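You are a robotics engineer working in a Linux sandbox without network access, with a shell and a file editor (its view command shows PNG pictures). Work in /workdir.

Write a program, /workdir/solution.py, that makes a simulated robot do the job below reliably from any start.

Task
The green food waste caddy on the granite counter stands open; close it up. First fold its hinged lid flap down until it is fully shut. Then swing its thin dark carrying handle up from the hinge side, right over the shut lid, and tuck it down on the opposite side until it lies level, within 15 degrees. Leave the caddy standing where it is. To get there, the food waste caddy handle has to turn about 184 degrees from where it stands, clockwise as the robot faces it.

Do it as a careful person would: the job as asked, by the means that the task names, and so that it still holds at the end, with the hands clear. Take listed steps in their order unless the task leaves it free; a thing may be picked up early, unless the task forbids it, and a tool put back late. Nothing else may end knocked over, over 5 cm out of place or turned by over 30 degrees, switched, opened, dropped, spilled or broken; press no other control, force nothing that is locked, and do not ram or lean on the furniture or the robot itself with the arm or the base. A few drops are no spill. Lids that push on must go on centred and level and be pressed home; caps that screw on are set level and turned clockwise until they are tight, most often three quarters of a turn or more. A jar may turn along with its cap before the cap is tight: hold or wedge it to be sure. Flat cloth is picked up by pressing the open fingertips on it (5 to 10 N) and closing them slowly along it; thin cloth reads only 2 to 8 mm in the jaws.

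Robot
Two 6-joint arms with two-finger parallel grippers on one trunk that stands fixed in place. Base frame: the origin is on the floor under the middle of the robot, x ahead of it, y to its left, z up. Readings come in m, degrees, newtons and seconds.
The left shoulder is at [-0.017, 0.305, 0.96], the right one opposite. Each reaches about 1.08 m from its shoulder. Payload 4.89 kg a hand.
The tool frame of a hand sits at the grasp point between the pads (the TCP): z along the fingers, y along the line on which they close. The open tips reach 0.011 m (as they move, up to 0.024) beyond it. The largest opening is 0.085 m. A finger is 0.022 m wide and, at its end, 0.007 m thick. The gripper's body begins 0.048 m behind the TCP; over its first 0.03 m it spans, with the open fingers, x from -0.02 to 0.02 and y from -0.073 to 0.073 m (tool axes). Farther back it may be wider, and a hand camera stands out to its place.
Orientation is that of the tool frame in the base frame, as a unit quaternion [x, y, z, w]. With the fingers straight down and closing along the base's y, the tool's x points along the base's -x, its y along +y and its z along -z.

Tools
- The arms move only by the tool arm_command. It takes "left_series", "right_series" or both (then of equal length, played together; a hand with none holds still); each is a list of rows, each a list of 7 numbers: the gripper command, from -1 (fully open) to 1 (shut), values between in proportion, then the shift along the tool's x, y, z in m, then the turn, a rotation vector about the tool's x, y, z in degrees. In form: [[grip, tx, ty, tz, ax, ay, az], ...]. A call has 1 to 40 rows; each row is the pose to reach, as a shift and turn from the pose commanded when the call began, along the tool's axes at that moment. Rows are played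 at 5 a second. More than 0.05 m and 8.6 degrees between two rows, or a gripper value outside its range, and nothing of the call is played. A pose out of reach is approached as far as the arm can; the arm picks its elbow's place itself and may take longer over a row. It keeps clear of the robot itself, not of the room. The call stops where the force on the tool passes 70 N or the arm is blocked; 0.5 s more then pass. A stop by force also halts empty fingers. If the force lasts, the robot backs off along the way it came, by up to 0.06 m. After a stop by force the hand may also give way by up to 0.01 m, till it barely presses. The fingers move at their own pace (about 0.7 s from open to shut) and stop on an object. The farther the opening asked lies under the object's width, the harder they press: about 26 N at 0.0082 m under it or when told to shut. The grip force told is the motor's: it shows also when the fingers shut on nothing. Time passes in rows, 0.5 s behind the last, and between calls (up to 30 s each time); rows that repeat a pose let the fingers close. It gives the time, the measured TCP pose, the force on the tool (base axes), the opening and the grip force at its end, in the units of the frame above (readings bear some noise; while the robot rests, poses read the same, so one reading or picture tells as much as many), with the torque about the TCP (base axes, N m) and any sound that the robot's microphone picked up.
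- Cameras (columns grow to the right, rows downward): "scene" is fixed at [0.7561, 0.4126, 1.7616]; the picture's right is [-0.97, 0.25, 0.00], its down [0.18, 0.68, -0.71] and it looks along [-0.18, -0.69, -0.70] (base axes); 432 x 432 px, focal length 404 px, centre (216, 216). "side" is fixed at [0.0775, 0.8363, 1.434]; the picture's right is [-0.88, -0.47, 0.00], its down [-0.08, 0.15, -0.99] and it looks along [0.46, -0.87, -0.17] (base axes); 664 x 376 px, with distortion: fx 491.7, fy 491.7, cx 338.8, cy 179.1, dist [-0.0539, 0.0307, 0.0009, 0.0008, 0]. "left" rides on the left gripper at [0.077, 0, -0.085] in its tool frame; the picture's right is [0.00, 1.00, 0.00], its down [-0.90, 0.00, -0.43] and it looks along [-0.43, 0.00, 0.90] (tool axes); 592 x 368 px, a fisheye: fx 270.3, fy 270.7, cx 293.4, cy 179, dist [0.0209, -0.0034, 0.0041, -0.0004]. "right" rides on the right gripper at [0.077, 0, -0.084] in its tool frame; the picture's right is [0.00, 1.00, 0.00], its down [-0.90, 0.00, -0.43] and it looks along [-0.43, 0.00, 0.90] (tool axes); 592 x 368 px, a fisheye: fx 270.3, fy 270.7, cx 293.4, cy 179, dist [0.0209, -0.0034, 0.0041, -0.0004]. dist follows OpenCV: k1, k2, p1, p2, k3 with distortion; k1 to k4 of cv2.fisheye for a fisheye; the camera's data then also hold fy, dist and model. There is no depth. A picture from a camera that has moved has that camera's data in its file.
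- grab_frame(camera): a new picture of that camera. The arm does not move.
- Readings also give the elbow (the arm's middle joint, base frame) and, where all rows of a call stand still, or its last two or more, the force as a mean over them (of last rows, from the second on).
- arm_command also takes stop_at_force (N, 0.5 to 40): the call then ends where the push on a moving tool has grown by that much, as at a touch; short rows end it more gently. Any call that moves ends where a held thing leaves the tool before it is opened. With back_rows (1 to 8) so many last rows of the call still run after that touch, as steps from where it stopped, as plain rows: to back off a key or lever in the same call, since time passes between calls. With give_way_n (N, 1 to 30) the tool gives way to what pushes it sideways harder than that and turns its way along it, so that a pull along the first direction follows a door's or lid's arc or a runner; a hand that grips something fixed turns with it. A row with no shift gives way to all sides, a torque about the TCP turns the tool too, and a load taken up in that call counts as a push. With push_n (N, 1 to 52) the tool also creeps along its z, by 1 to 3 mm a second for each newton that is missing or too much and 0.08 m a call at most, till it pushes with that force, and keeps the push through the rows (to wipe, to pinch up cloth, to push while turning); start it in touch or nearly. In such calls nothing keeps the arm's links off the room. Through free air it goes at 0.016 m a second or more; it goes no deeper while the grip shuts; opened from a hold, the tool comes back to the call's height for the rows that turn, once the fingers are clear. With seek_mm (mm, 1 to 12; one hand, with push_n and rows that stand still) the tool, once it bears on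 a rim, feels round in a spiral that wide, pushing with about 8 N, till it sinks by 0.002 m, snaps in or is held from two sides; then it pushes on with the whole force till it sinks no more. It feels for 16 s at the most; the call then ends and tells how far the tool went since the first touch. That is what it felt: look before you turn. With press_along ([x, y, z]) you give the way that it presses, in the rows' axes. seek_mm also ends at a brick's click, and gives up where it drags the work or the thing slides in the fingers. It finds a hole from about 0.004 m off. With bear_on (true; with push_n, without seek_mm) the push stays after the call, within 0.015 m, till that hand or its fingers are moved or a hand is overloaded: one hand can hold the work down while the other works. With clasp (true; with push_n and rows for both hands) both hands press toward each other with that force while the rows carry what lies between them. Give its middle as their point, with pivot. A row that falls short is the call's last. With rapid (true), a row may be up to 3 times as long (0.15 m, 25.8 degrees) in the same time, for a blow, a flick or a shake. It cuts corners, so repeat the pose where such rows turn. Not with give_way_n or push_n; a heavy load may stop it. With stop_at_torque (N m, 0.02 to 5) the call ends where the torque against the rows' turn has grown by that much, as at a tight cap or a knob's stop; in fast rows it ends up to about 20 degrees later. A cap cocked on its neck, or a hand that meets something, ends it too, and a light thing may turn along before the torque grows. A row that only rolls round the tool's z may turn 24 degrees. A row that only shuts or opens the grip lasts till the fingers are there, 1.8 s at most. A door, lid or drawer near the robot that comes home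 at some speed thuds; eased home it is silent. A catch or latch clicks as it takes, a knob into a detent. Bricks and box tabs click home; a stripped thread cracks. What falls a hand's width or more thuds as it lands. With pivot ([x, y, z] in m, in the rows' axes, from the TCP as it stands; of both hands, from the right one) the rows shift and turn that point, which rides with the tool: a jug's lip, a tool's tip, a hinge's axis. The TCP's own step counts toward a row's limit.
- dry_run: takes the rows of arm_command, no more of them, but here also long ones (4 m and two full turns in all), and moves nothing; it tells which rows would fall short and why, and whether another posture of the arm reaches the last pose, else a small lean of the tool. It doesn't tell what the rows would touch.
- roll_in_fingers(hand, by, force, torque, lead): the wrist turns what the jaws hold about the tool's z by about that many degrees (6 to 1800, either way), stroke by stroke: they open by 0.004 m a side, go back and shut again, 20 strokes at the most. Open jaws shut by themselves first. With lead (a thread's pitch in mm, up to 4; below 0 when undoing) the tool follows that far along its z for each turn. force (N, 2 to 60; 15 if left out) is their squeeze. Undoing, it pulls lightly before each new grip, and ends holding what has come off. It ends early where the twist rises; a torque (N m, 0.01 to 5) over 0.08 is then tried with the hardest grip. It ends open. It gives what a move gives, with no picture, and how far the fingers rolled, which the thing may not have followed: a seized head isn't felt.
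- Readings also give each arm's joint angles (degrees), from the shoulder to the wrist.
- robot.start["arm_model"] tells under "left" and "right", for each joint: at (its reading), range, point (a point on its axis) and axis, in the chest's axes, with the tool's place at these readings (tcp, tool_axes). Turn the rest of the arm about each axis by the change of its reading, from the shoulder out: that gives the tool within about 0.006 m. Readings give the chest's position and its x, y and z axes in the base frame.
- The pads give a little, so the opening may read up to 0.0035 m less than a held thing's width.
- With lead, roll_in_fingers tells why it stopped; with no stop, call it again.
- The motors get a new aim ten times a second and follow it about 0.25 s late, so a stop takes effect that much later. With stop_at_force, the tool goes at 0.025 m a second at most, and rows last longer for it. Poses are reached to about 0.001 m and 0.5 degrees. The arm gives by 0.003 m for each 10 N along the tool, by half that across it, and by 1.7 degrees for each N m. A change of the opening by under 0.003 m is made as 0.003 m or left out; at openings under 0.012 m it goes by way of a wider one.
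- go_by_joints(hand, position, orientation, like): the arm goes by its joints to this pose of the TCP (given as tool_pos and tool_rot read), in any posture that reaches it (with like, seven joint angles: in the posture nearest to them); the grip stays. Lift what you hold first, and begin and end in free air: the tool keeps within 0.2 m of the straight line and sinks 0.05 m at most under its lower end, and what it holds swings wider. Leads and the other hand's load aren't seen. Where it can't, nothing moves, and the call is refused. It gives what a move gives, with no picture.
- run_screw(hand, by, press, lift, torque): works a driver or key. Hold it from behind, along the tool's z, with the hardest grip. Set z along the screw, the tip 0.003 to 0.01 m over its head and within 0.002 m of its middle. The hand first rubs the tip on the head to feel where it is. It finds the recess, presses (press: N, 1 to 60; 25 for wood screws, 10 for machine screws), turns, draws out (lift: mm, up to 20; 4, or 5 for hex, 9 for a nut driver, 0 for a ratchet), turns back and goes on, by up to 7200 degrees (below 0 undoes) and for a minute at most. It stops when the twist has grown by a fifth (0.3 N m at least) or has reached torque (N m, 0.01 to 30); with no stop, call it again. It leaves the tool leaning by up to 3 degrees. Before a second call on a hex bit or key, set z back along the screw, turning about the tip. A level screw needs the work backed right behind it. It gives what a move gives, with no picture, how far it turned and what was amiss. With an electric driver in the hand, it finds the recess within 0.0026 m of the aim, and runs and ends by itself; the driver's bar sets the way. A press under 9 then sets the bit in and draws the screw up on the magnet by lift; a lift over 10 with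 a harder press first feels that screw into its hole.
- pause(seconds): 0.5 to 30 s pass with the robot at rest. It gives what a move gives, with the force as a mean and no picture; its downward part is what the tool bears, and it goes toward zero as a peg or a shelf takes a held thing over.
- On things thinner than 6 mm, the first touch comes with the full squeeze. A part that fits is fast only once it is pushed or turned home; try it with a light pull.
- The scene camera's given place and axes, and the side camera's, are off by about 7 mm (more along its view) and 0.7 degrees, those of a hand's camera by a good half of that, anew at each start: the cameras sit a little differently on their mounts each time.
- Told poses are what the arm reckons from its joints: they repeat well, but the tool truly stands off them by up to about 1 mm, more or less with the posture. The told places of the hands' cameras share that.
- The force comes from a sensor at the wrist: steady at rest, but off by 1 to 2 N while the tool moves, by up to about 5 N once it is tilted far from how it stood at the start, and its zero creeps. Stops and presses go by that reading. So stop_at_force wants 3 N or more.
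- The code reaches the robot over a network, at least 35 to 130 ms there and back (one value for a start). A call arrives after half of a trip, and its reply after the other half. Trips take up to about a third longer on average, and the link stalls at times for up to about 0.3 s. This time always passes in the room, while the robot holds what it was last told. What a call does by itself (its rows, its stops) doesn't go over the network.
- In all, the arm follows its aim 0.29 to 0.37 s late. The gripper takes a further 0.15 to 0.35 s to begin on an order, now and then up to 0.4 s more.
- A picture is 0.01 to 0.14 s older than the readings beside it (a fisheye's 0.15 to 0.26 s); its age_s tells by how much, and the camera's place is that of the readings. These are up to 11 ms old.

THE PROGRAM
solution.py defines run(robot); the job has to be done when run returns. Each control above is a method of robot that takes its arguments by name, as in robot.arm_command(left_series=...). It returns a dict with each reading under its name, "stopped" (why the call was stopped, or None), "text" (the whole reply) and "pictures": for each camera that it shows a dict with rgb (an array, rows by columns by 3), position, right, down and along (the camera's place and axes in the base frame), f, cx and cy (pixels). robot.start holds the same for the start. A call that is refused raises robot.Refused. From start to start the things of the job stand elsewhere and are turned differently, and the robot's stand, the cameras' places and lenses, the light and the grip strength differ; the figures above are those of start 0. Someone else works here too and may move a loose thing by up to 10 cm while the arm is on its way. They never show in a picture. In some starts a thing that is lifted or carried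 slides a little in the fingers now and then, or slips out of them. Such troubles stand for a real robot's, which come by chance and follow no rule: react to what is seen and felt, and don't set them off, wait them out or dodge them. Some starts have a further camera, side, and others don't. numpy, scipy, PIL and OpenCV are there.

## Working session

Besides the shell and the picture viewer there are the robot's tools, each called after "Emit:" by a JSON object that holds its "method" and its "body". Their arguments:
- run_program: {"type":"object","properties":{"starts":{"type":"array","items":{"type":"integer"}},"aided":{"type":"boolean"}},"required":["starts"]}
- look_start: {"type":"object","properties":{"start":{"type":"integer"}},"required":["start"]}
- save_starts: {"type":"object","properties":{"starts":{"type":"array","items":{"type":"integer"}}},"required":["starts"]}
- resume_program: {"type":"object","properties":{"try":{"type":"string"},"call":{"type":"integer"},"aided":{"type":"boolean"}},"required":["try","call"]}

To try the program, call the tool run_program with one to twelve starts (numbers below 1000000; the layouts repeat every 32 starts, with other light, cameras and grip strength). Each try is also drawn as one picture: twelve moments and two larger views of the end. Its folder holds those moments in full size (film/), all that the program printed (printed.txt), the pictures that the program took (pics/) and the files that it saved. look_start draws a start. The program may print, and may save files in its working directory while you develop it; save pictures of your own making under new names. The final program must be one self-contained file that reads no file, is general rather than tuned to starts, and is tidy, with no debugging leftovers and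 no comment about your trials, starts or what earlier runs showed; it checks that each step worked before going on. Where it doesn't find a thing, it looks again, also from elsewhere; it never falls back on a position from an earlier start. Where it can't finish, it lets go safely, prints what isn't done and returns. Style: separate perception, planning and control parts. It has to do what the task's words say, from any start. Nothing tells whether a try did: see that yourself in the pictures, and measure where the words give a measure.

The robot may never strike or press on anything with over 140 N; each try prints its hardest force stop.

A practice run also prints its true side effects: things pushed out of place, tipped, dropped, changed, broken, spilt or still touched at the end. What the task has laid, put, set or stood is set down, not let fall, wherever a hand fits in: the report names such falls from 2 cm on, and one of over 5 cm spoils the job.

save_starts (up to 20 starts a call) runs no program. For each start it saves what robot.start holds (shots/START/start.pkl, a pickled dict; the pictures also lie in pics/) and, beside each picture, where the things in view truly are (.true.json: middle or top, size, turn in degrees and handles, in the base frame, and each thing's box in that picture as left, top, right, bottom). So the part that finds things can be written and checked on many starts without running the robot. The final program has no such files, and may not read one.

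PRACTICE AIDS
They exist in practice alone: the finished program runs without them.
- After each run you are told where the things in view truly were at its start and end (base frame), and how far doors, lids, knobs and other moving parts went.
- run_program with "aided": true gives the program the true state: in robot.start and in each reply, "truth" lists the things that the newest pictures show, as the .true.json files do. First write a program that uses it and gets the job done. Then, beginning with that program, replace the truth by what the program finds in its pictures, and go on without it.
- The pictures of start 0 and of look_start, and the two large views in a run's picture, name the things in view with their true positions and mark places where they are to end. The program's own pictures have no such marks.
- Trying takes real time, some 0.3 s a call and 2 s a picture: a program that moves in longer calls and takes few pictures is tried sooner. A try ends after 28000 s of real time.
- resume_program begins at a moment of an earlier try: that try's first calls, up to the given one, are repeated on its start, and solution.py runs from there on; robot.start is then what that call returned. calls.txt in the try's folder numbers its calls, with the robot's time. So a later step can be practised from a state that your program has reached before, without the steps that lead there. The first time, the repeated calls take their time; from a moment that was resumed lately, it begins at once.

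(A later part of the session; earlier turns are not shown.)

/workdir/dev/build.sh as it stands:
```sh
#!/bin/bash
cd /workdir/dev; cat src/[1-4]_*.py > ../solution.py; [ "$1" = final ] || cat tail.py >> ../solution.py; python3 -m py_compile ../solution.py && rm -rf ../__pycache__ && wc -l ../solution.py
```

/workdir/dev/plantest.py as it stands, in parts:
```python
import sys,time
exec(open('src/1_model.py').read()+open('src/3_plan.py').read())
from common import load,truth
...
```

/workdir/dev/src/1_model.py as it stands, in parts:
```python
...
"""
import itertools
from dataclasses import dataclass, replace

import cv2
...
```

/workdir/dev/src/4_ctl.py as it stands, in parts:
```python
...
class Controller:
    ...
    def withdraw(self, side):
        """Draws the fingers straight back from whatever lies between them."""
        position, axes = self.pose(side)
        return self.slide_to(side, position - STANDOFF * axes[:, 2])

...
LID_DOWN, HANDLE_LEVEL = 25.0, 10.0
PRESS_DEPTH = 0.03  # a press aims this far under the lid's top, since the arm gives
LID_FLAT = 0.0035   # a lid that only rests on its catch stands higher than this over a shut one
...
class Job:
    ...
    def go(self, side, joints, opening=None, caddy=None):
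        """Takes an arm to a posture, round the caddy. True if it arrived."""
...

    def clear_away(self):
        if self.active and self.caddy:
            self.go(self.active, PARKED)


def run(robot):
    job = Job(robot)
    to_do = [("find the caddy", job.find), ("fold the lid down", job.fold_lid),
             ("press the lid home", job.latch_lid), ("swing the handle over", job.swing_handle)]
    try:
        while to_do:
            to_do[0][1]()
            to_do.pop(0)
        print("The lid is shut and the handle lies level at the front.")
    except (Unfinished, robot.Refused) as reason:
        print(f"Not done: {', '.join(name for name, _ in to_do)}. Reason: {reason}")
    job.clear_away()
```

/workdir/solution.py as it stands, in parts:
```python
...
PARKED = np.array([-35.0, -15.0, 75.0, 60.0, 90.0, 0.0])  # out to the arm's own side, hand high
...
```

```bash
cd /workdir/dev; python3 - <<'E'
p='src/4_ctl.py'; s=open(p).read()
s=s.replace("PRESS_DEPTH = 0.03 ","PRESS_DEPTH = 0.04 ")
old=s[s.index('    def clear_away'):]
s=s.replace(old,'''    def clear_away(self):
        """Draws the working hand back from the caddy and parks its arm."""
        if self.active and self.caddy:
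            self.control.withdraw(self.active)
            self.go(self.active, PARKED)


def run(robot):
    job = Job(robot)
    to_do = [("find the caddy", job.find), ("fold the lid down", job.fold_lid),
             ("press the lid home", job.latch_lid), ("swing the handle over", job.swing_handle)]
    try:
        for _, step in list(to_do):
            step()
            to_do.pop(0)
        print("The lid is shut and the handle lies level at the front.")
    except (Unfinished, robot.Refused) as reason:
        print(f"Not done: {', '.join(name for name, _ in to_do)}. Reason: {reason}")
    with suppress(robot.Refused):
        job.clear_away()
''')
open(p,'w').write(s)
p='src/1_model.py'; s=open(p).read()
s=s.replace("import itertools\n","import itertools\nfrom contextlib import suppress\n")
open(p,'w').write(s)
import glob
for p in sorted(glob.glob('src/[123]_*.py')):
    s=open(p).read().rstrip('\n')+'\n\n\n'; open(p,'w').write(s)
E
./build.sh final; cd ..; awk 'length>120{print FILENAME": "FNR": "length}' solution.py; python3 -m pyflakes solution.py 2>&1 | head; python3 - <<'E'
import re,collections
s=open('/workdir/solution.py').read()
names=set(re.findall(r'def (\w+)',s))|set(re.findall(r'\b([A-Z][A-Z_]{2,})\b',s))
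print('used once:',[n for n in names if len(re.findall(r'\b'+n+r'\b',s))<2])
E
grep -n -i "open(\|pickle\|truth\|debug\|print(" solution.py; sed -n '/^# Perception/,/^# Planning/p' solution.py | sed -n '1,400p' | awk 'NR>150'
```

```text
1169 ../solution.py
python3.13: No module named pyflakes
used once: ['RETR_EXTERNAL', 'CHAIN_APPROX_NONE', 'run', 'TCP']
1165:        print("The lid is shut and the handle lies level at the front.")
1167:        print(f"Not done: {', '.join(name for name, _ in to_do)}. Reason: {reason}")
        return self.told_eye + self.told_axes @ mount[:3], self.told_axes @ cv2.Rodrigues(mount[3:])[0]

    def project(self, points, mount):
        eye, axes = self.placed(mount)
        local = (points - eye) @ axes
        local[..., 2] = np.maximum(local[..., 2], 1e-3)
        if self.fisheye:
            flat = cv2.fisheye.distortPoints((local[..., :2] / local[..., 2:]).reshape(-1, 1, 2),
                                             np.eye(3), self.distortion)
        else:
            flat = cv2.projectPoints(local.reshape(-1, 3), np.zeros(3), np.zeros(3), np.eye(3), self.distortion)[0]
        return self.centre + self.focal * flat.reshape(*points.shape[:-1], 2)

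    def grain(self, caddy):
        """The angle by which an outline is uncertain: a pixel, or from close by the model's own error."""
        return max(1 / self.focal[0], 0.001 / (abs(caddy.distance(self.told_eye)) + 0.03))

    def misses(self, rays, caddy, mount):
        eye, axes = self.placed(mount)
        return outline_distance(caddy, eye, rays @ axes.T)

    def clear_of_handle(self, rays, caddy, mount):
        eye, axes = self.placed(mount)
        handle = caddy.to_base(HANDLE.to_caddy(HANDLE_POINTS, caddy.handle))
        return ~meets_spheres(eye, rays @ axes.T, handle, np.full(len(handle), HANDLE_HALF_GAUGE))

    def agreement(self, caddy, mount):
        """1 where the model covers just the green. Green may be missing, as the plastic mirrors."""
        tolerance = 2 * self.grain(caddy)
        miss, telling = self.misses(self.area_rays, caddy, mount), self.clear_of_handle(self.area_rays, caddy, mount)
        stray = (telling & self.area_green & (miss > tolerance)).sum()
        bare = (telling & ~self.area_green & (miss < -tolerance)).sum()
        area = 1 - (3 * stray + 0.7 * bare) / self.area_green.sum()
        edges = self.edge_rays[self.clear_of_handle(self.edge_rays, caddy, mount)]
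        matched = (np.abs(self.misses(edges, caddy, mount)) < tolerance).sum()
        return 0.5 * max(area, 0) + 0.5 * matched / max(len(edges), 1)

    def handle_evidence(self, caddy, mount, angles):
        """For each angle, how well a dark strap shows there against the green (below 0: it is not there)."""
        points = caddy.to_base(HANDLE.to_caddy(HANDLE_POINTS[HANDLE_POINTS[:, 0] >= 0.02], angles[:, None]))
        eye = self.placed(mount)[0]
        rays = unit(points - eye)
        on_the_way = points[..., None, :] - np.linspace(0.006, 0.24, 40)[:, None] * rays[..., None, :]
        pixels = self.project(points, mount)
        telling = ((caddy.distance(on_the_way, without=HANDLE).min(axis=-1) > 0.001)
                   & (self.focal[0] * outline_distance(caddy, eye, rays.reshape(-1, 3)) < -3).reshape(rays.shape[:2])
                   & self.in_frame(pixels) & ~self.behind_robot(rays))
        width = 0.024 * self.focal[0] / np.linalg.norm(caddy.middle - eye) + 4
        around = cv2.morphologyEx(self.greenness, cv2.MORPH_CLOSE, square(width))
        around = map_coordinates(around, [pixels[..., 1], pixels[..., 0]], order=1, mode="nearest")
        darkness = np.clip((around - self.sample(pixels)) / np.maximum(around, 1e-3), 0, 1)
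        return np.where(telling & (around > 0.12), 2 * darkness - 0.8, 0).sum(axis=1)


class Locator:
    """Fits the caddy's outline to views, and learns on the way how each camera is mounted."""

    def __init__(self):
        self.mounts = {}

    def mount(self, camera):
        """The camera's correction, and the weight matrix of what is known about it."""
        spread = HAND_MOUNT_ERROR if camera in SIDES else FIXED_MOUNT_ERROR
        return self.mounts.get(camera, (np.zeros(6), np.diag(1 / spread)))

    def fit(self, views, guess, scales, free_mounts=True, anchored=False):
        """Robust fit, at ever finer scales. Gives the caddy, its score and the mounts."""
        cameras = sorted({view.camera for view in views})
        priors = [self.mount(camera) for camera in cameras]
        grains = [view.grain(guess) for view in views]
        first = np.array([guess.x, guess.y, guess.yaw, guess.lid])

        def unpack(values):
            caddy = replace(guess, x=values[0], y=values[1], yaw=values[2], lid=values[3])
            mounts = values[4:].reshape(-1, 6) if free_mounts else [mean for mean, _ in priors]
            return caddy, dict(zip(cameras, mounts))

        def residuals(values, edges, scale):
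            caddy, mounts = unpack(values)
            lid = np.clip(caddy.lid, LID.closed, LID.opened) if free_mounts else guess.lid
            parts = [[2 * (caddy.lid - lid)], anchored * softened((values[:4] - first) / DRIFT, 4.0)]
            for view, rays, grain in zip(views, edges, grains):
                errors = view.misses(rays, caddy, mounts[view.camera]) / grain
                parts.append(0.4 * softened(errors, np.where(errors > 0, 2 * scale, scale)))
            parts += [weight @ (mounts[camera] - mean) for camera, (mean, weight) in zip(cameras, priors)]
            return np.concatenate(parts)

        values, steps = first, [0.01, 0.01, 5.0, 5.0]
        if free_mounts:
            values = np.concatenate([values] + [mean for mean, _ in priors])
            steps += [0.01] * 6 * len(cameras)
        for scale in scales:
            caddy, mounts = unpack(values)
            edges = [view.edge_rays[view.clear_of_handle(view.edge_rays, caddy, mounts[view.camera])]
                     if free_mounts else view.edge_rays for view in views]
            result = least_squares(residuals, values, args=(edges, scale), x_scale=steps, ftol=1e-3, max_nfev=12)
            values = result.x

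        caddy, mounts = unpack(values)
        score = np.average([view.agreement(caddy, mounts[view.camera]) for view in views],
                           weights=[len(view.edge_rays) for view in views])
        learnt = {}
        if free_mounts:
            covariance = np.linalg.inv(result.jac.T @ result.jac + 1e-6 * np.eye(len(values)))
            for i, camera in enumerate(cameras):
                block = covariance[4 + 6 * i:10 + 6 * i, 4 + 6 * i:10 + 6 * i]
                learnt[camera] = mounts[camera], np.linalg.cholesky(np.linalg.inv(block)).T
        return replace(caddy, lid=float(np.clip(caddy.lid, LID.closed, LID.opened))), score, learnt

    def guesses(self, views, last):
        """Starting points for a search: under the green's middle, in all turns and lid states."""
        view = min(views, key=lambda v: v.to_green[2])
        ray = view.to_green
        if last is None:
            states = [Caddy(0, 0, yaw) for yaw in range(0, 360, 20)]
        else:
            states = [replace(last, x=0, y=0, yaw=last.yaw + turn, lid=lid)
                      for turn in (0, -25, 25) for lid in (LID.opened, 55.0, LID.closed)]
            states.append(replace(states[0], yaw=last.yaw + 180))  # only an open lid tells front from back
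        for state in states:
            spot = view.told_eye + ray * (state.middle[2] - view.told_eye[2]) / min(ray[2], -0.1) - state.middle
            yield replace(state, x=spot[0], y=spot[1])

    def locate(self, views, last=None, learn=False):
        """The caddy as these views show it, or None. It is first sought where it was last."""
        views = [view for view in views if view.shows_green(last)]
        if not views:
            return None
        fits = [] if last is None else [self.fit(views, last, (4, 1.5))]
        if not fits or fits[0][1] < 0.85:
            rough = [self.fit(views, guess, (20, 6), free_mounts=False) for guess in self.guesses(views, last)]
            rough.sort(key=lambda fit: -fit[1])
            fits += [self.fit(views, fit[0], (4, 1.5)) for fit in rough[:4]]
        caddy, score, mounts = max(fits, key=lambda fit: fit[1])
        if score < 0.65:
            return None
        if learn:
            self.mounts.update(mounts)
        return caddy

    def confirm(self, views, last):
        """The last estimate refined, or None where the views do not bear it out.

        A close view shows only a part of the caddy, so what it leaves open is kept as it was.
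        """
        views = [view for view in views if view.shows_green(last)]
        if not views:
            return None
        caddy, score, _ = self.fit(views, last, (4, 1.5), anchored=True)
        return caddy if score > 0.78 and caddy.shift_from(last) < MOVED and abs(caddy.lid - last.lid) < 10 else None

    def handle_angle(self, views, caddy):
        """The handle's angle, or None where the views do not show it clearly."""
        angles = np.arange(HANDLE.closed - 4, HANDLE.opened + 5, 2.0)
        evidence = sum(view.handle_evidence(caddy, self.mount(view.camera)[0], angles) for view in views)
        best = evidence.argmax()
        rival = evidence[np.abs(angles - angles[best]) > 20].max()
        if evidence[best] < 4 or evidence[best] - rival < 3:
            return None
        return float(np.clip(angles[best], HANDLE.closed, HANDLE.opened))


# ======================================================================================
# Planning
```

```bash
cd /workdir; sed -n '/^# The job/,$p' solution.py
```

```text
# The job
# ======================================================================================

ATTEMPTS = 6
LATCH_FORCES = (12.0, 24.0, 40.0)
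LID_DOWN, HANDLE_LEVEL = 25.0, 10.0
PRESS_DEPTH = 0.04  # a press aims this far under the lid's top, since the arm gives
LID_FLAT = 0.0035   # a lid that only rests on its catch stands higher than this over a shut one
NEAR = 0.10         # the caddy is looked at again before the hand comes closer than this


class Unfinished(Exception):
    """A step of the job could not be done."""


class Job:
    def __init__(self, robot):
        self.control = Controller(robot)
        self.locator = Locator()
        arms = self.control.arms
        self.planners = {side: Planner(arms[side], arms[other]) for side, other in (SIDES, SIDES[::-1])}
        self.caddy = None
        self.active = None       # the arm that is not parked
        self.calibrated = set()  # hands whose camera mount is known

    # ---- moving about

    def go(self, side, joints, opening=None, caddy=None):
        """Takes an arm to a posture, round the caddy. True if it arrived."""
        opening = self.control.openings[side] if opening is None else opening
        for _ in range(2):
            path = self.planners[side].route(caddy or self.caddy, self.control.joints(side), joints, opening)
            if path is not None and self.control.travel(side, path, opening):
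                return True
            self.control.withdraw(side)
        return False

    def approach(self, joints, opening):
        """Brings the hand close to the caddy. True if it arrived and the caddy is still there."""
        side, planner = self.active, self.planners[self.active]
        path = planner.route(self.caddy, self.control.joints(side), joints, opening)
        if path is None:
            return False
        far = path[planner.clearance(self.caddy, path, opening) > NEAR]
        if len(far) > 1 and (not self.go(side, far[-1], opening) or self.seen_elsewhere()):
            return False
        return self.go(side, joints, opening) and self.still_there()

    def use(self, side, caddy=None):
        """Makes room for this arm by parking the other."""
        if side != self.active:
            other = SIDES[side == SIDES[0]]
            if not self.go(other, PARKED, caddy=caddy):
                raise Unfinished(f"the {other} arm cannot be moved out of the way")
            self.active = side

    # ---- looking

    def views(self):
        return self.control.views(self.control.fixed_cameras + [self.active])

    def find(self):
        """Finds the caddy from where the robot stands, else by looking along the counter."""
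        fixed = self.control.views(self.control.fixed_cameras)
        self.caddy = self.locator.locate(fixed) or self.locator.locate(fixed + self.control.views(SIDES))
        for side, y in (("right", 0.0), ("right", -0.4), ("left", 0.0), ("left", 0.4)):
            if self.caddy:
                return
            unseen = Caddy(0.75, y, 90.0)
            self.use(side, unseen)
            if self.go(side, self.planners[side].lookout(y), caddy=unseen):
                self.caddy = self.locator.locate(self.views()[-1:])
        if not self.caddy:
            raise Unfinished("the caddy is nowhere to be seen")

    def looks(self):
        """Looks from one viewpoint after another, and yields the views that show the caddy."""
        side, earlier = self.active, []
        for _ in range(ATTEMPTS):
            joints = self.planners[side].viewpoint(self.caddy, self.control.joints(side), earlier[-2:])
            if joints is None:
                break
            earlier.append(joints)
            self.go(side, joints)
            views = self.views()
            seen = self.locator.locate(views, self.caddy) or self.locator.locate(views[-1:], self.caddy)
            if seen:
                self.caddy = seen
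                yield views

    def find_again(self):
        """Backs off and measures the caddy anew, after something was not as expected."""
        self.control.withdraw(self.active)
        self.caddy = self.locator.locate(self.views(), self.caddy) or self.caddy
        if next(self.looks(), None) is None:
            raise Unfinished("the caddy is no longer seen standing upright")

    def calibrate(self):
        """Two looks with the hand turned between them tell its camera's error from the caddy's place."""
        before, earlier = None, []
        for views in self.looks():
            if before and self.caddy.shift_from(before) < 2 * MOVED:
                seen = self.locator.locate(earlier + views, self.caddy, learn=True)
                if seen:
                    self.caddy = seen
                    self.calibrated.add(self.active)
                    return
            before, earlier = self.caddy, views
        raise Unfinished("the caddy cannot be measured closely")

    def still_there(self):
        """Looks from where the hand is. True if the caddy is seen to be as it was thought."""
        seen = self.locator.confirm(self.views(), self.caddy)
        self.caddy = seen or self.caddy
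        return seen is not None

    def seen_elsewhere(self):
        """Looks from where the hand is. True only if the caddy shows, and in another place."""
        views = self.views()
        seen = self.locator.confirm(views, self.caddy) or self.locator.locate(views, self.caddy)
        return seen is not None and seen.shift_from(self.caddy) > 2 * MOVED

    def read_handle(self):
        for views in self.looks():
            angle = self.locator.handle_angle(views, self.caddy)
            if angle is not None:
                self.caddy = replace(self.caddy, handle=angle)
                return
        raise Unfinished("the handle's position cannot be seen")

    # ---- working

    def choose(self, options):
        """The cheapest of the options of both arms; its arm is made ready for it."""
        while True:
            found = [option for planner in self.planners.values() for option in options(planner)]
            if not found:
                return None
            best = min(found, key=lambda option: option.cost + 3 * (option.side != self.active))
            self.use(best.side)
            if best.side in self.calibrated:
                return best
            self.calibrate()

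    def lead(self, flap, tried):
        """One go at leading a flap over. True if the fingers went the whole way."""
        failed = [way for way, caddy in tried if caddy.shift_from(self.caddy) < 2 * MOVED]
        sweep = self.choose(lambda planner: [replace(option, cost=option.cost + 5 * failed.count(option.way))
                                             for option in planner.sweeps(self.caddy, flap)])
        if sweep is None:
            raise Unfinished(f"the {flap.name} is out of reach")
        side, planner = sweep.side, self.planners[sweep.side]
        tried.append((sweep.way, self.caddy))

        positions, axes = sweep.entry(self.caddy)
        if not self.approach(planner.arm.inverse(positions[0], axes[0])[0], sweep.opening):
            return False
        if not planner.still_fits(self.caddy, sweep):
            return False
        led = (self.control.feel_along(side, *sweep.entry(self.caddy)) and self.still_there()
               and self.control.feel_along(side, *sweep.poses(self.caddy)))
        self.control.withdraw(side)
        if led:
            self.caddy = replace(self.caddy, **{flap.name: flap.closed})
        return led

    def fold_lid(self):
        tried = []
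        while self.caddy.lid >= LID_DOWN:
            if len(tried) == ATTEMPTS:
                raise Unfinished("the lid is still open")
            if not (self.lead(LID, tried) and self.still_there()):
                self.find_again()

    def press_lid(self):
        """Presses from above, harder each time. True if the catch clicked or the lid stays flat."""
        control, side = self.control, self.active
        top, clicks, shut = control.pose(side)[0], control.clicks, COUNTER + SHUT_HEIGHT
        for force in LATCH_FORCES:
            met = control.press_down(side, shut - PRESS_DEPTH, force)
            home = control.clicks > clicks or abs(control.lowest(side) - shut) < LID_FLAT
            if not met or (home and control.clicks):
                break
        control.slide_to(side, top)
        return home

    def latch_lid(self):
        for _ in range(ATTEMPTS):
            stance = self.choose(lambda planner: planner.presses(self.caddy))
            if stance is None:
                raise Unfinished("the lid cannot be reached to press it home")
            if self.approach(stance.joints, 0.0) and self.press_lid():
                self.caddy = replace(self.caddy, lid=LID.closed)
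                return
            self.find_again()
            self.fold_lid()
        raise Unfinished("the lid is down but not pressed home")

    def swing_handle(self):
        tried = []
        while self.caddy.handle >= HANDLE_LEVEL:
            if len(tried) == ATTEMPTS:
                raise Unfinished("the handle does not lie level at the front")
            if not self.lead(HANDLE, tried):
                self.find_again()
            self.read_handle()

    def clear_away(self):
        """Draws the working hand back from the caddy and parks its arm."""
        if self.active and self.caddy:
            self.control.withdraw(self.active)
            self.go(self.active, PARKED)


def run(robot):
    job = Job(robot)
    to_do = [("find the caddy", job.find), ("fold the lid down", job.fold_lid),
             ("press the lid home", job.latch_lid), ("swing the handle over", job.swing_handle)]
    try:
        for _, step in list(to_do):
            step()
            to_do.pop(0)
        print("The lid is shut and the handle lies level at the front.")
    except (Unfinished, robot.Refused) as reason:
        print(f"Not done: {', '.join(name for name, _ in to_do)}. Reason: {reason}")
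    with suppress(robot.Refused):
        job.clear_away()
```

Emit:
{"method": "run_program", "body": {"starts": [100,101,102,103,104,105,106,107,108,109,110,111]}}

```text
start 100: the program ran to its end; ended at 134 s after 83 calls; force stops 0; side effects: none; picture: runs/014_start100/film.png
truly, at the start (base frame, m): food waste caddy lid middle [1.007, -0.175, 1.103], turned to 108.0 degrees (shut 0.0, open 108.0); food waste caddy handle middle [0.979, -0.184, 1.003], turned to -94.0 degrees (shut -94.0, open 94.0)
truly, at the end (base frame, m): food waste caddy lid middle [0.908, -0.204, 1.036], turned to -0.0 degrees (shut 0.0, open 108.0); food waste caddy handle middle [0.837, -0.225, 1.003], turned to 94.0 degrees (shut -94.0, open 94.0)
truly, parts that move: food waste caddy lid turns from 0 (shut) to 108 (open) degrees: 108 at the start, -0 to 108 on the way, -0 at the end; food waste caddy handle turns from -94 (shut) to 94 (open) degrees: -94 at the start, -94 to 94 on the way, 94 at the end; tub drawer slides from 0 (shut) to 380 (open) mm: 0 at the start, 0 to 0 on the way, 0 at the end
The lid is shut and the handle lies level at the front.

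start 101: the program ran to its end; ended at 113 s after 72 calls; force stops 0; side effects: none; picture: runs/014_start101/film.png
truly, at the start (base frame, m): food waste caddy lid middle [0.739, 0.091, 1.103], turned to 108.0 degrees (shut 0.0, open 108.0); food waste caddy handle middle [0.743, 0.062, 1.003], turned to -94.0 degrees (shut -94.0, open 94.0)
truly, at the end (base frame, m): food waste caddy lid middle [0.752, -0.013, 1.036], turned to -0.0 degrees (shut 0.0, open 108.0); food waste caddy handle middle [0.76, -0.086, 1.003], turned to 94.0 degrees (shut -94.0, open 94.0)
truly, parts that move: food waste caddy lid turns from 0 (shut) to 108 (open) degrees: 108 at the start, -0 to 108 on the way, -0 at the end; food waste caddy handle turns from -94 (shut) to 94 (open) degrees: -94 at the start, -94 to 94 on the way, 94 at the end; tub drawer slides from 0 (shut) to 380 (open) mm: 0 at the start, 0 to 0 on the way, 0 at the end; utensil drawer slides from 0 (shut) to 380 (open) mm: 0 at the start, 0 to 0 on the way, 0 at the end
The lid is shut and the handle lies level at the front.

start 102: the program ran to its end; ended at 112 s after 72 calls; force stops 0; side effects: none; picture: runs/014_start102/film.png
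truly, at the start (base frame, m): food waste caddy lid middle [0.723, -0.148, 1.103], turned to 108.0 degrees (shut 0.0, open 108.0); food waste caddy handle middle [0.742, -0.171, 1.003], turned to -94.0 degrees (shut -94.0, open 94.0)
truly, at the end (base frame, m): food waste caddy lid middle [0.791, -0.228, 1.036], turned to -0.0 degrees (shut 0.0, open 108.0); food waste caddy handle middle [0.839, -0.285, 1.003], turned to 94.0 degrees (shut -94.0, open 94.0)
truly, parts that move: food waste caddy lid turns from 0 (shut) to 108 (open) degrees: 108 at the start, -0 to 108 on the way, -0 at the end; food waste caddy handle turns from -94 (shut) to 94 (open) degrees: -94 at the start, -94 to 94 on the way, 94 at the end; tub drawer slides from 0 (shut) to 380 (open) mm: 0 at the start, 0 to 0 on the way, 0 at the end; kitchen scale tare button slides from 0 (shut) to 2 (open) mm: -0 at the start, -0 to -0 on the way, -0 at the end
The lid is shut and the handle lies level at the front.

start 103: the program ran to its end; ended at 114 s after 72 calls; force stops 0; side effects: none; picture: runs/014_start103/film.png
truly, at the start (base frame, m): food waste caddy lid middle [0.656, 0.3, 1.103], turned to 108.0 degrees (shut 0.0, open 108.0); food waste caddy handle middle [0.648, 0.272, 1.003], turned to -94.0 degrees (shut -94.0, open 94.0); food waste caddy middle [0.628, 0.2, 0.955], turned -16.0 degrees
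truly, at the end (base frame, m): food waste caddy lid middle [0.628, 0.199, 1.036], turned to -0.0 degrees (shut 0.0, open 108.0); food waste caddy handle middle [0.608, 0.128, 1.003], turned to 94.0 degrees (shut -94.0, open 94.0)
truly, parts that move: food waste caddy lid turns from 0 (shut) to 108 (open) degrees: 108 at the start, -0 to 108 on the way, -0 at the end; food waste caddy handle turns from -94 (shut) to 94 (open) degrees: -94 at the start, -94 to 94 on the way, 94 at the end; utensil drawer slides from 0 (shut) to 380 (open) mm: 0 at the start, 0 to 0 on the way, 0 at the end
The lid is shut and the handle lies level at the front.

start 104: the program ran to its end; ended at 109 s after 72 calls; force stops 0; side effects: none; picture: runs/014_start104/film.png
truly, at the start (base frame, m): food waste caddy lid middle [1.03, 0.112, 1.103], turned to 108.0 degrees (shut 0.0, open 108.0); food waste caddy handle middle [1.014, 0.087, 1.003], turned to -94.0 degrees (shut -94.0, open 94.0)
truly, at the end (base frame, m): food waste caddy lid middle [0.971, 0.025, 1.036], turned to -0.0 degrees (shut 0.0, open 108.0); food waste caddy handle middle [0.929, -0.036, 1.003], turned to 94.0 degrees (shut -94.0, open 94.0)
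truly, parts that move: food waste caddy lid turns from 0 (shut) to 108 (open) degrees: 108 at the start, -0 to 108 on the way, -0 at the end; food waste caddy handle turns from -94 (shut) to 94 (open) degrees: -94 at the start, -94 to 94 on the way, 94 at the end; utensil drawer slides from 0 (shut) to 380 (open) mm: 0 at the start, 0 to 0 on the way, 0 at the end; tub drawer slides from 0 (shut) to 380 (open) mm: 0 at the start, 0 to 0 on the way, 0 at the end
The lid is shut and the handle lies level at the front.

start 105: the program ran to its end; ended at 106 s after 72 calls; force stops 0; side effects: none; picture: runs/014_start105/film.png
truly, at the start (base frame, m): food waste caddy lid middle [0.968, -0.098, 1.103], turned to 108.0 degrees (shut 0.0, open 108.0); food waste caddy handle middle [0.941, -0.111, 1.003], turned to -94.0 degrees (shut -94.0, open 94.0)
truly, at the end (base frame, m): food waste caddy lid middle [0.873, -0.145, 1.036], turned to -0.0 degrees (shut 0.0, open 108.0); food waste caddy handle middle [0.806, -0.177, 1.003], turned to 94.0 degrees (shut -94.0, open 94.0)
truly, parts that move: food waste caddy lid turns from 0 (shut) to 108 (open) degrees: 108 at the start, -0 to 108 on the way, -0 at the end; food waste caddy handle turns from -94 (shut) to 94 (open) degrees: -94 at the start, -94 to 94 on the way, 94 at the end; tub drawer slides from 0 (shut) to 380 (open) mm: 0 at the start, 0 to 0 on the way, 0 at the end; utensil drawer slides from 0 (shut) to 380 (open) mm: 0 at the start, 0 to 0 on the way, 0 at the end
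The lid is shut and the handle lies level at the front.

start 106: the program ran to its end; ended at 105 s after 71 calls; force stops 0; side effects: none; picture: runs/014_start106/film.png
truly, at the start (base frame, m): food waste caddy lid middle [0.939, -0.132, 1.103], turned to 108.0 degrees (shut 0.0, open 108.0); food waste caddy handle middle [0.91, -0.131, 1.003], turned to -94.0 degrees (shut -94.0, open 94.0)
truly, at the end (base frame, m): food waste caddy lid middle [0.834, -0.128, 1.036], turned to -0.0 degrees (shut 0.0, open 108.0); food waste caddy handle middle [0.76, -0.126, 1.003], turned to 94.0 degrees (shut -94.0, open 94.0)
truly, parts that move: food waste caddy lid turns from 0 (shut) to 108 (open) degrees: 108 at the start, -0 to 108 on the way, -0 at the end; food waste caddy handle turns from -94 (shut) to 94 (open) degrees: -94 at the start, -94 to 94 on the way, 94 at the end; tub drawer slides from 0 (shut) to 380 (open) mm: 0 at the start, 0 to 0 on the way, 0 at the end; kitchen scale tare button slides from 0 (shut) to 2 (open) mm: -0 at the start, -0 to -0 on the way, -0 at the end
The lid is shut and the handle lies level at the front.

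start 107: the program ran to its end; ended at 109 s after 72 calls; force stops 0; side effects: none; picture: runs/014_start107/film.png
truly, at the start (base frame, m): food waste caddy lid middle [0.808, 0.084, 1.103], turned to 108.0 degrees (shut 0.0, open 108.0); food waste caddy handle middle [0.783, 0.1, 1.003], turned to -94.0 degrees (shut -94.0, open 94.0)
truly, at the end (base frame, m): food waste caddy lid middle [0.721, 0.142, 1.036], turned to -0.0 degrees (shut 0.0, open 108.0); food waste caddy handle middle [0.659, 0.183, 1.003], turned to 94.0 degrees (shut -94.0, open 94.0)
truly, parts that move: food waste caddy lid turns from 0 (shut) to 108 (open) degrees: 108 at the start, -0 to 108 on the way, -0 at the end; food waste caddy handle turns from -94 (shut) to 94 (open) degrees: -94 at the start, -94 to 94 on the way, 94 at the end; utensil drawer slides from 0 (shut) to 380 (open) mm: 0 at the start, 0 to 0 on the way, 0 at the end; tub drawer slides from 0 (shut) to 380 (open) mm: 0 at the start, 0 to 0 on the way, 0 at the end
The lid is shut and the handle lies level at the front.

start 108: the program ran to its end; ended at 103 s after 72 calls; force stops 0; side effects: none; picture: runs/014_start108/film.png
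truly, at the start (base frame, m): food waste caddy lid middle [0.883, -0.09, 1.103], turned to 108.0 degrees (shut 0.0, open 108.0); food waste caddy handle middle [0.911, -0.099, 1.003], turned to -94.0 degrees (shut -94.0, open 94.0)
truly, at the end (base frame, m): food waste caddy lid middle [0.981, -0.123, 1.036], turned to -0.0 degrees (shut 0.0, open 108.0); food waste caddy handle middle [1.051, -0.147, 1.003], turned to 94.0 degrees (shut -94.0, open 94.0)
truly, parts that move: food waste caddy lid turns from 0 (shut) to 108 (open) degrees: 108 at the start, -0 to 108 on the way, -0 at the end; food waste caddy handle turns from -94 (shut) to 94 (open) degrees: -94 at the start, -94 to 94 on the way, 94 at the end; tub drawer slides from 0 (shut) to 380 (open) mm: 0 at the start, 0 to 0 on the way, 0 at the end
The lid is shut and the handle lies level at the front.

start 109: the program ran to its end; ended at 107 s after 72 calls; force stops 0; side effects: none; picture: runs/014_start109/film.png
truly, at the start (base frame, m): food waste caddy lid middle [0.916, -0.05, 1.103], turned to 108.0 degrees (shut 0.0, open 108.0); food waste caddy handle middle [0.887, -0.045, 1.003], turned to -94.0 degrees (shut -94.0, open 94.0)
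truly, at the end (base frame, m): food waste caddy lid middle [0.812, -0.033, 1.036], turned to -0.0 degrees (shut 0.0, open 108.0); food waste caddy handle middle [0.739, -0.022, 1.003], turned to 94.0 degrees (shut -94.0, open 94.0)
truly, parts that move: food waste caddy lid turns from 0 (shut) to 108 (open) degrees: 108 at the start, -0 to 108 on the way, -0 at the end; food waste caddy handle turns from -94 (shut) to 94 (open) degrees: -94 at the start, -94 to 94 on the way, 94 at the end; tub drawer slides from 0 (shut) to 380 (open) mm: 0 at the start, 0 to 0 on the way, 0 at the end; utensil drawer slides from 0 (shut) to 380 (open) mm: 0 at the start, 0 to 0 on the way, 0 at the end
The lid is shut and the handle lies level at the front.

start 110: the program ran to its end; ended at 110 s after 71 calls; force stops 0; side effects: none; picture: runs/014_start110/film.png
truly, at the start (base frame, m): food waste caddy lid middle [0.879, -0.199, 1.103], turned to 108.0 degrees (shut 0.0, open 108.0); food waste caddy handle middle [0.858, -0.177, 1.003], turned to -94.0 degrees (shut -94.0, open 94.0)
truly, at the end (base frame, m): food waste caddy lid middle [0.806, -0.122, 1.036], turned to -0.0 degrees (shut 0.0, open 108.0); food waste caddy handle middle [0.755, -0.068, 1.003], turned to 94.0 degrees (shut -94.0, open 94.0)
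truly, parts that move: food waste caddy lid turns from 0 (shut) to 108 (open) degrees: 108 at the start, -0 to 108 on the way, -0 at the end; food waste caddy handle turns from -94 (shut) to 94 (open) degrees: -94 at the start, -94 to 94 on the way, 94 at the end; tub drawer slides from 0 (shut) to 380 (open) mm: 0 at the start, 0 to 0 on the way, 0 at the end
The lid is shut and the handle lies level at the front.

start 111: the program ran to its end; ended at 110 s after 72 calls; force stops 0; side effects: none; picture: runs/014_start111/film.png
truly, at the start (base frame, m): food waste caddy lid middle [0.781, -0.005, 1.103], turned to 108.0 degrees (shut 0.0, open 108.0); food waste caddy handle middle [0.763, -0.028, 1.003], turned to -94.0 degrees (shut -94.0, open 94.0)
truly, at the end (base frame, m): food waste caddy lid middle [0.717, -0.088, 1.036], turned to -0.0 degrees (shut 0.0, open 108.0); food waste caddy handle middle [0.671, -0.147, 1.003], turned to 94.0 degrees (shut -94.0, open 94.0)
truly, parts that move: food waste caddy lid turns from 0 (shut) to 108 (open) degrees: 108 at the start, -0 to 108 on the way, -0 at the end; food waste caddy handle turns from -94 (shut) to 94 (open) degrees: -94 at the start, -94 to 94 on the way, 94 at the end; tub drawer slides from 0 (shut) to 380 (open) mm: 0 at the start, 0 to 0 on the way, 0 at the end; utensil drawer slides from 0 (shut) to 380 (open) mm: 0 at the start, 0 to 0 on the way, 0 at the end
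The lid is shut and the handle lies level at the front.
```

```bash
cd /workdir && wc -l solution.py && python -c "import ast;ast.parse(open('solution.py').read());print('ok')" && grep -n -i -E "truth|open\(|pickle|imwrite|savez|start ?[0-9]|trial|debug" solution.py; ls runs | tail -15; tail -60 solution.py
```

```text
1169 solution.py
ok
013_start35
013_start44
013_start50
014_start100
014_start101
014_start102
014_start103
014_start104
014_start105
014_start106
014_start107
014_start108
014_start109
014_start110
014_start111
        tried = []
        while self.caddy.lid >= LID_DOWN:
            if len(tried) == ATTEMPTS:
                raise Unfinished("the lid is still open")
            if not (self.lead(LID, tried) and self.still_there()):
                self.find_again()

    def press_lid(self):
        """Presses from above, harder each time. True if the catch clicked or the lid stays flat."""
        control, side = self.control, self.active
        top, clicks, shut = control.pose(side)[0], control.clicks, COUNTER + SHUT_HEIGHT
        for force in LATCH_FORCES:
            met = control.press_down(side, shut - PRESS_DEPTH, force)
            home = control.clicks > clicks or abs(control.lowest(side) - shut) < LID_FLAT
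            if not met or (home and control.clicks):
                break
        control.slide_to(side, top)
        return home

    def latch_lid(self):
        for _ in range(ATTEMPTS):
            stance = self.choose(lambda planner: planner.presses(self.caddy))
            if stance is None:
                raise Unfinished("the lid cannot be reached to press it home")
            if self.approach(stance.joints, 0.0) and self.press_lid():
                self.caddy = replace(self.caddy, lid=LID.closed)
                return
            self.find_again()
            self.fold_lid()
        raise Unfinished("the lid is down but not pressed home")

    def swing_handle(self):
        tried = []
        while self.caddy.handle >= HANDLE_LEVEL:
            if len(tried) == ATTEMPTS:
                raise Unfinished("the handle does not lie level at the front")
            if not self.lead(HANDLE, tried):
                self.find_again()
            self.read_handle()

    def clear_away(self):
        """Draws the working hand back from the caddy and parks its arm."""
        if self.active and self.caddy:
            self.control.withdraw(self.active)
            self.go(self.active, PARKED)


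def run(robot):
    job = Job(robot)
    to_do = [("find the caddy", job.find), ("fold the lid down", job.fold_lid),
             ("press the lid home", job.latch_lid), ("swing the handle over", job.swing_handle)]
    try:
        for _, step in list(to_do):
            step()
            to_do.pop(0)
        print("The lid is shut and the handle lies level at the front.")
    except (Unfinished, robot.Refused) as reason:
        print(f"Not done: {', '.join(name for name, _ in to_do)}. Reason: {reason}")
    with suppress(robot.Refused):
        job.clear_away()
```

Emit:
{"method": "run_program", "body": {"starts": [112,113,114,115,116,117,118,119,120,121]}}

```text
start 112: the program ran to its end; ended at 105 s after 72 calls; force stops 0; side effects: none; picture: runs/015_start112/film.png
truly, at the start (base frame, m): food waste caddy lid middle [0.897, 0.181, 1.103], turned to 108.0 degrees (shut 0.0, open 108.0); food waste caddy handle middle [0.911, 0.155, 1.003], turned to -94.0 degrees (shut -94.0, open 94.0)
truly, at the end (base frame, m): food waste caddy lid middle [0.946, 0.087, 1.036], turned to -0.0 degrees (shut 0.0, open 108.0); food waste caddy handle middle [0.98, 0.022, 1.003], turned to 94.0 degrees (shut -94.0, open 94.0)
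truly, parts that move: food waste caddy lid turns from 0 (shut) to 108 (open) degrees: 108 at the start, -0 to 108 on the way, -0 at the end; food waste caddy handle turns from -94 (shut) to 94 (open) degrees: -94 at the start, -94 to 94 on the way, 94 at the end; utensil drawer slides from 0 (shut) to 380 (open) mm: 0 at the start, 0 to 0 on the way, 0 at the end; tub drawer slides from 0 (shut) to 380 (open) mm: 0 at the start, 0 to 0 on the way, 0 at the end
The lid is shut and the handle lies level at the front.

start 113: the program ran to its end; ended at 114 s after 72 calls; force stops 0; side effects: none; picture: runs/015_start113/film.png
truly, at the start (base frame, m): food waste caddy lid middle [0.676, -0.066, 1.103], turned to 108.0 degrees (shut 0.0, open 108.0); food waste caddy handle middle [0.683, -0.037, 1.003], turned to -94.0 degrees (shut -94.0, open 94.0)
truly, at the end (base frame, m): food waste caddy lid middle [0.704, 0.035, 1.036], turned to -0.0 degrees (shut 0.0, open 108.0); food waste caddy handle middle [0.723, 0.107, 1.003], turned to 94.0 degrees (shut -94.0, open 94.0)
truly, parts that move: food waste caddy lid turns from 0 (shut) to 108 (open) degrees: 108 at the start, -0 to 108 on the way, -0 at the end; food waste caddy handle turns from -94 (shut) to 94 (open) degrees: -94 at the start, -94 to 94 on the way, 94 at the end; utensil drawer slides from 0 (shut) to 380 (open) mm: 0 at the start, 0 to 0 on the way, 0 at the end
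The lid is shut and the handle lies level at the front.

start 114: the program ran to its end; ended at 112 s after 71 calls; force stops 0; side effects: none; picture: runs/015_start114/film.png
truly, at the start (base frame, m): food waste caddy lid middle [0.921, 0.045, 1.103], turned to 108.0 degrees (shut 0.0, open 108.0); food waste caddy handle middle [0.893, 0.037, 1.003], turned to -94.0 degrees (shut -94.0, open 94.0)
truly, at the end (base frame, m): food waste caddy lid middle [0.82, 0.017, 1.036], turned to -0.0 degrees (shut 0.0, open 108.0); food waste caddy handle middle [0.749, -0.003, 1.003], turned to 94.0 degrees (shut -94.0, open 94.0)
truly, parts that move: food waste caddy lid turns from 0 (shut) to 108 (open) degrees: 108 at the start, -0 to 108 on the way, -0 at the end; food waste caddy handle turns from -94 (shut) to 94 (open) degrees: -94 at the start, -94 to 94 on the way, 94 at the end; utensil drawer slides from 0 (shut) to 380 (open) mm: 0 at the start, 0 to 0 on the way, 0 at the end
The lid is shut and the handle lies level at the front.

start 115: the program ran to its end; ended at 116 s after 71 calls; force stops 0; side effects: none; picture: runs/015_start115/film.png
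truly, at the start (base frame, m): food waste caddy lid middle [0.733, -0.029, 1.103], turned to 108.0 degrees (shut 0.0, open 108.0); food waste caddy handle middle [0.705, -0.019, 1.003], turned to -94.0 degrees (shut -94.0, open 94.0)
truly, at the end (base frame, m): food waste caddy lid middle [0.633, 0.006, 1.036], turned to -0.0 degrees (shut 0.0, open 108.0); food waste caddy handle middle [0.563, 0.029, 1.003], turned to 94.0 degrees (shut -94.0, open 94.0)
truly, parts that move: food waste caddy lid turns from 0 (shut) to 108 (open) degrees: 108 at the start, -0 to 108 on the way, -0 at the end; food waste caddy handle turns from -94 (shut) to 94 (open) degrees: -94 at the start, -94 to 94 on the way, 94 at the end; tub drawer slides from 0 (shut) to 380 (open) mm: 0 at the start, 0 to 0 on the way, 0 at the end
The lid is shut and the handle lies level at the front.

start 116: the program ran to its end; ended at 112 s after 72 calls; force stops 0; side effects: none; picture: runs/015_start116/film.png
truly, at the start (base frame, m): food waste caddy lid middle [0.893, 0.038, 1.103], turned to 108.0 degrees (shut 0.0, open 108.0); food waste caddy handle middle [0.867, 0.05, 1.003], turned to -94.0 degrees (shut -94.0, open 94.0)
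truly, at the end (base frame, m): food waste caddy lid middle [0.798, 0.082, 1.036], turned to -0.0 degrees (shut 0.0, open 108.0); food waste caddy handle middle [0.731, 0.114, 1.003], turned to 94.0 degrees (shut -94.0, open 94.0)
truly, parts that move: food waste caddy lid turns from 0 (shut) to 108 (open) degrees: 108 at the start, -0 to 108 on the way, -0 at the end; food waste caddy handle turns from -94 (shut) to 94 (open) degrees: -94 at the start, -94 to 94 on the way, 94 at the end; utensil drawer slides from 0 (shut) to 380 (open) mm: 0 at the start, 0 to 0 on the way, 0 at the end; tub drawer slides from 0 (shut) to 380 (open) mm: 0 at the start, 0 to 0 on the way, 0 at the end
The lid is shut and the handle lies level at the front.

start 117: the program ran to its end; ended at 110 s after 71 calls; force stops 0; side effects: none; picture: runs/015_start117/film.png
truly, at the start (base frame, m): food waste caddy lid middle [0.878, -0.044, 1.103], turned to 108.0 degrees (shut 0.0, open 108.0); food waste caddy handle middle [0.85, -0.051, 1.003], turned to -94.0 degrees (shut -94.0, open 94.0)
truly, at the end (base frame, m): food waste caddy lid middle [0.776, -0.07, 1.036], turned to -0.0 degrees (shut 0.0, open 108.0); food waste caddy handle middle [0.704, -0.087, 1.003], turned to 94.0 degrees (shut -94.0, open 94.0)
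truly, parts that move: food waste caddy lid turns from 0 (shut) to 108 (open) degrees: 108 at the start, -0 to 108 on the way, -0 at the end; food waste caddy handle turns from -94 (shut) to 94 (open) degrees: -94 at the start, -94 to 94 on the way, 94 at the end; utensil drawer slides from 0 (shut) to 380 (open) mm: 0 at the start, 0 to 0 on the way, 0 at the end
The lid is shut and the handle lies level at the front.

start 118: the program ran to its end; ended at 108 s after 72 calls; force stops 0; side effects: none; picture: runs/015_start118/film.png
truly, at the start (base frame, m): food waste caddy lid middle [0.849, -0.174, 1.103], turned to 108.0 degrees (shut 0.0, open 108.0); food waste caddy handle middle [0.862, -0.147, 1.003], turned to -94.0 degrees (shut -94.0, open 94.0)
truly, at the end (base frame, m): food waste caddy lid middle [0.898, -0.081, 1.036], turned to -0.0 degrees (shut 0.0, open 108.0); food waste caddy handle middle [0.932, -0.015, 1.003], turned to 94.0 degrees (shut -94.0, open 94.0)
truly, parts that move: food waste caddy lid turns from 0 (shut) to 108 (open) degrees: 108 at the start, -0 to 108 on the way, -0 at the end; food waste caddy handle turns from -94 (shut) to 94 (open) degrees: -94 at the start, -94 to 94 on the way, 94 at the end; tub drawer slides from 0 (shut) to 380 (open) mm: 0 at the start, 0 to 0 on the way, 0 at the end; utensil drawer slides from 0 (shut) to 380 (open) mm: 0 at the start, 0 to 0 on the way, 0 at the end
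The lid is shut and the handle lies level at the front.

start 119: the program ran to its end; ended at 112 s after 72 calls; force stops 0; side effects: none; picture: runs/015_start119/film.png
truly, at the start (base frame, m): food waste caddy lid middle [0.739, -0.439, 1.103], turned to 108.0 degrees (shut 0.0, open 108.0); food waste caddy handle middle [0.732, -0.41, 1.003], turned to -94.0 degrees (shut -94.0, open 94.0)
truly, at the end (base frame, m): food waste caddy lid middle [0.716, -0.336, 1.036], turned to -0.0 degrees (shut 0.0, open 108.0); food waste caddy handle middle [0.7, -0.264, 1.003], turned to 94.0 degrees (shut -94.0, open 94.0)
truly, parts that move: food waste caddy lid turns from 0 (shut) to 108 (open) degrees: 108 at the start, -0 to 108 on the way, -0 at the end; food waste caddy handle turns from -94 (shut) to 94 (open) degrees: -94 at the start, -94 to 94 on the way, 94 at the end; kitchen scale tare button slides from 0 (shut) to 2 (open) mm: -0 at the start, -0 to -0 on the way, -0 at the end; tub drawer slides from 0 (shut) to 380 (open) mm: 0 at the start, 0 to 0 on the way, 0 at the end
The lid is shut and the handle lies level at the front.

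start 120: the program ran to its end; ended at 105 s after 72 calls; force stops 0; side effects: none; picture: runs/015_start120/film.png
truly, at the start (base frame, m): food waste caddy lid middle [0.859, 0.178, 1.103], turned to 108.0 degrees (shut 0.0, open 108.0); food waste caddy handle middle [0.862, 0.149, 1.003], turned to -94.0 degrees (shut -94.0, open 94.0)
truly, at the end (base frame, m): food waste caddy lid middle [0.872, 0.074, 1.036], turned to -0.0 degrees (shut 0.0, open 108.0); food waste caddy handle middle [0.88, 0.0, 1.003], turned to 94.0 degrees (shut -94.0, open 94.0)
truly, parts that move: food waste caddy lid turns from 0 (shut) to 108 (open) degrees: 108 at the start, -0 to 108 on the way, -0 at the end; food waste caddy handle turns from -94 (shut) to 94 (open) degrees: -94 at the start, -94 to 94 on the way, 94 at the end; utensil drawer slides from 0 (shut) to 380 (open) mm: 0 at the start, 0 to 0 on the way, 0 at the end; tub drawer slides from 0 (shut) to 380 (open) mm: 0 at the start, 0 to 0 on the way, 0 at the end
The lid is shut and the handle lies level at the front.

start 121: the program ran to its end; ended at 117 s after 72 calls; force stops 0; side effects: none; picture: runs/015_start121/film.png
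truly, at the start (base frame, m): food waste caddy lid middle [0.796, -0.018, 1.103], turned to 108.0 degrees (shut 0.0, open 108.0); food waste caddy handle middle [0.77, -0.003, 1.003], turned to -94.0 degrees (shut -94.0, open 94.0)
truly, at the end (base frame, m): food waste caddy lid middle [0.705, 0.035, 1.036], turned to -0.0 degrees (shut 0.0, open 108.0); food waste caddy handle middle [0.64, 0.071, 1.003], turned to 94.0 degrees (shut -94.0, open 94.0)
truly, parts that move: food waste caddy lid turns from 0 (shut) to 108 (open) degrees: 108 at the start, -0 to 108 on the way, -0 at the end; food waste caddy handle turns from -94 (shut) to 94 (open) degrees: -94 at the start, -94 to 94 on the way, 94 at the end; utensil drawer slides from 0 (shut) to 380 (open) mm: 0 at the start, 0 to 0 on the way, 0 at the end; tub drawer slides from 0 (shut) to 380 (open) mm: 0 at the start, 0 to 0 on the way, 0 at the end
The lid is shut and the handle lies level at the front.
```

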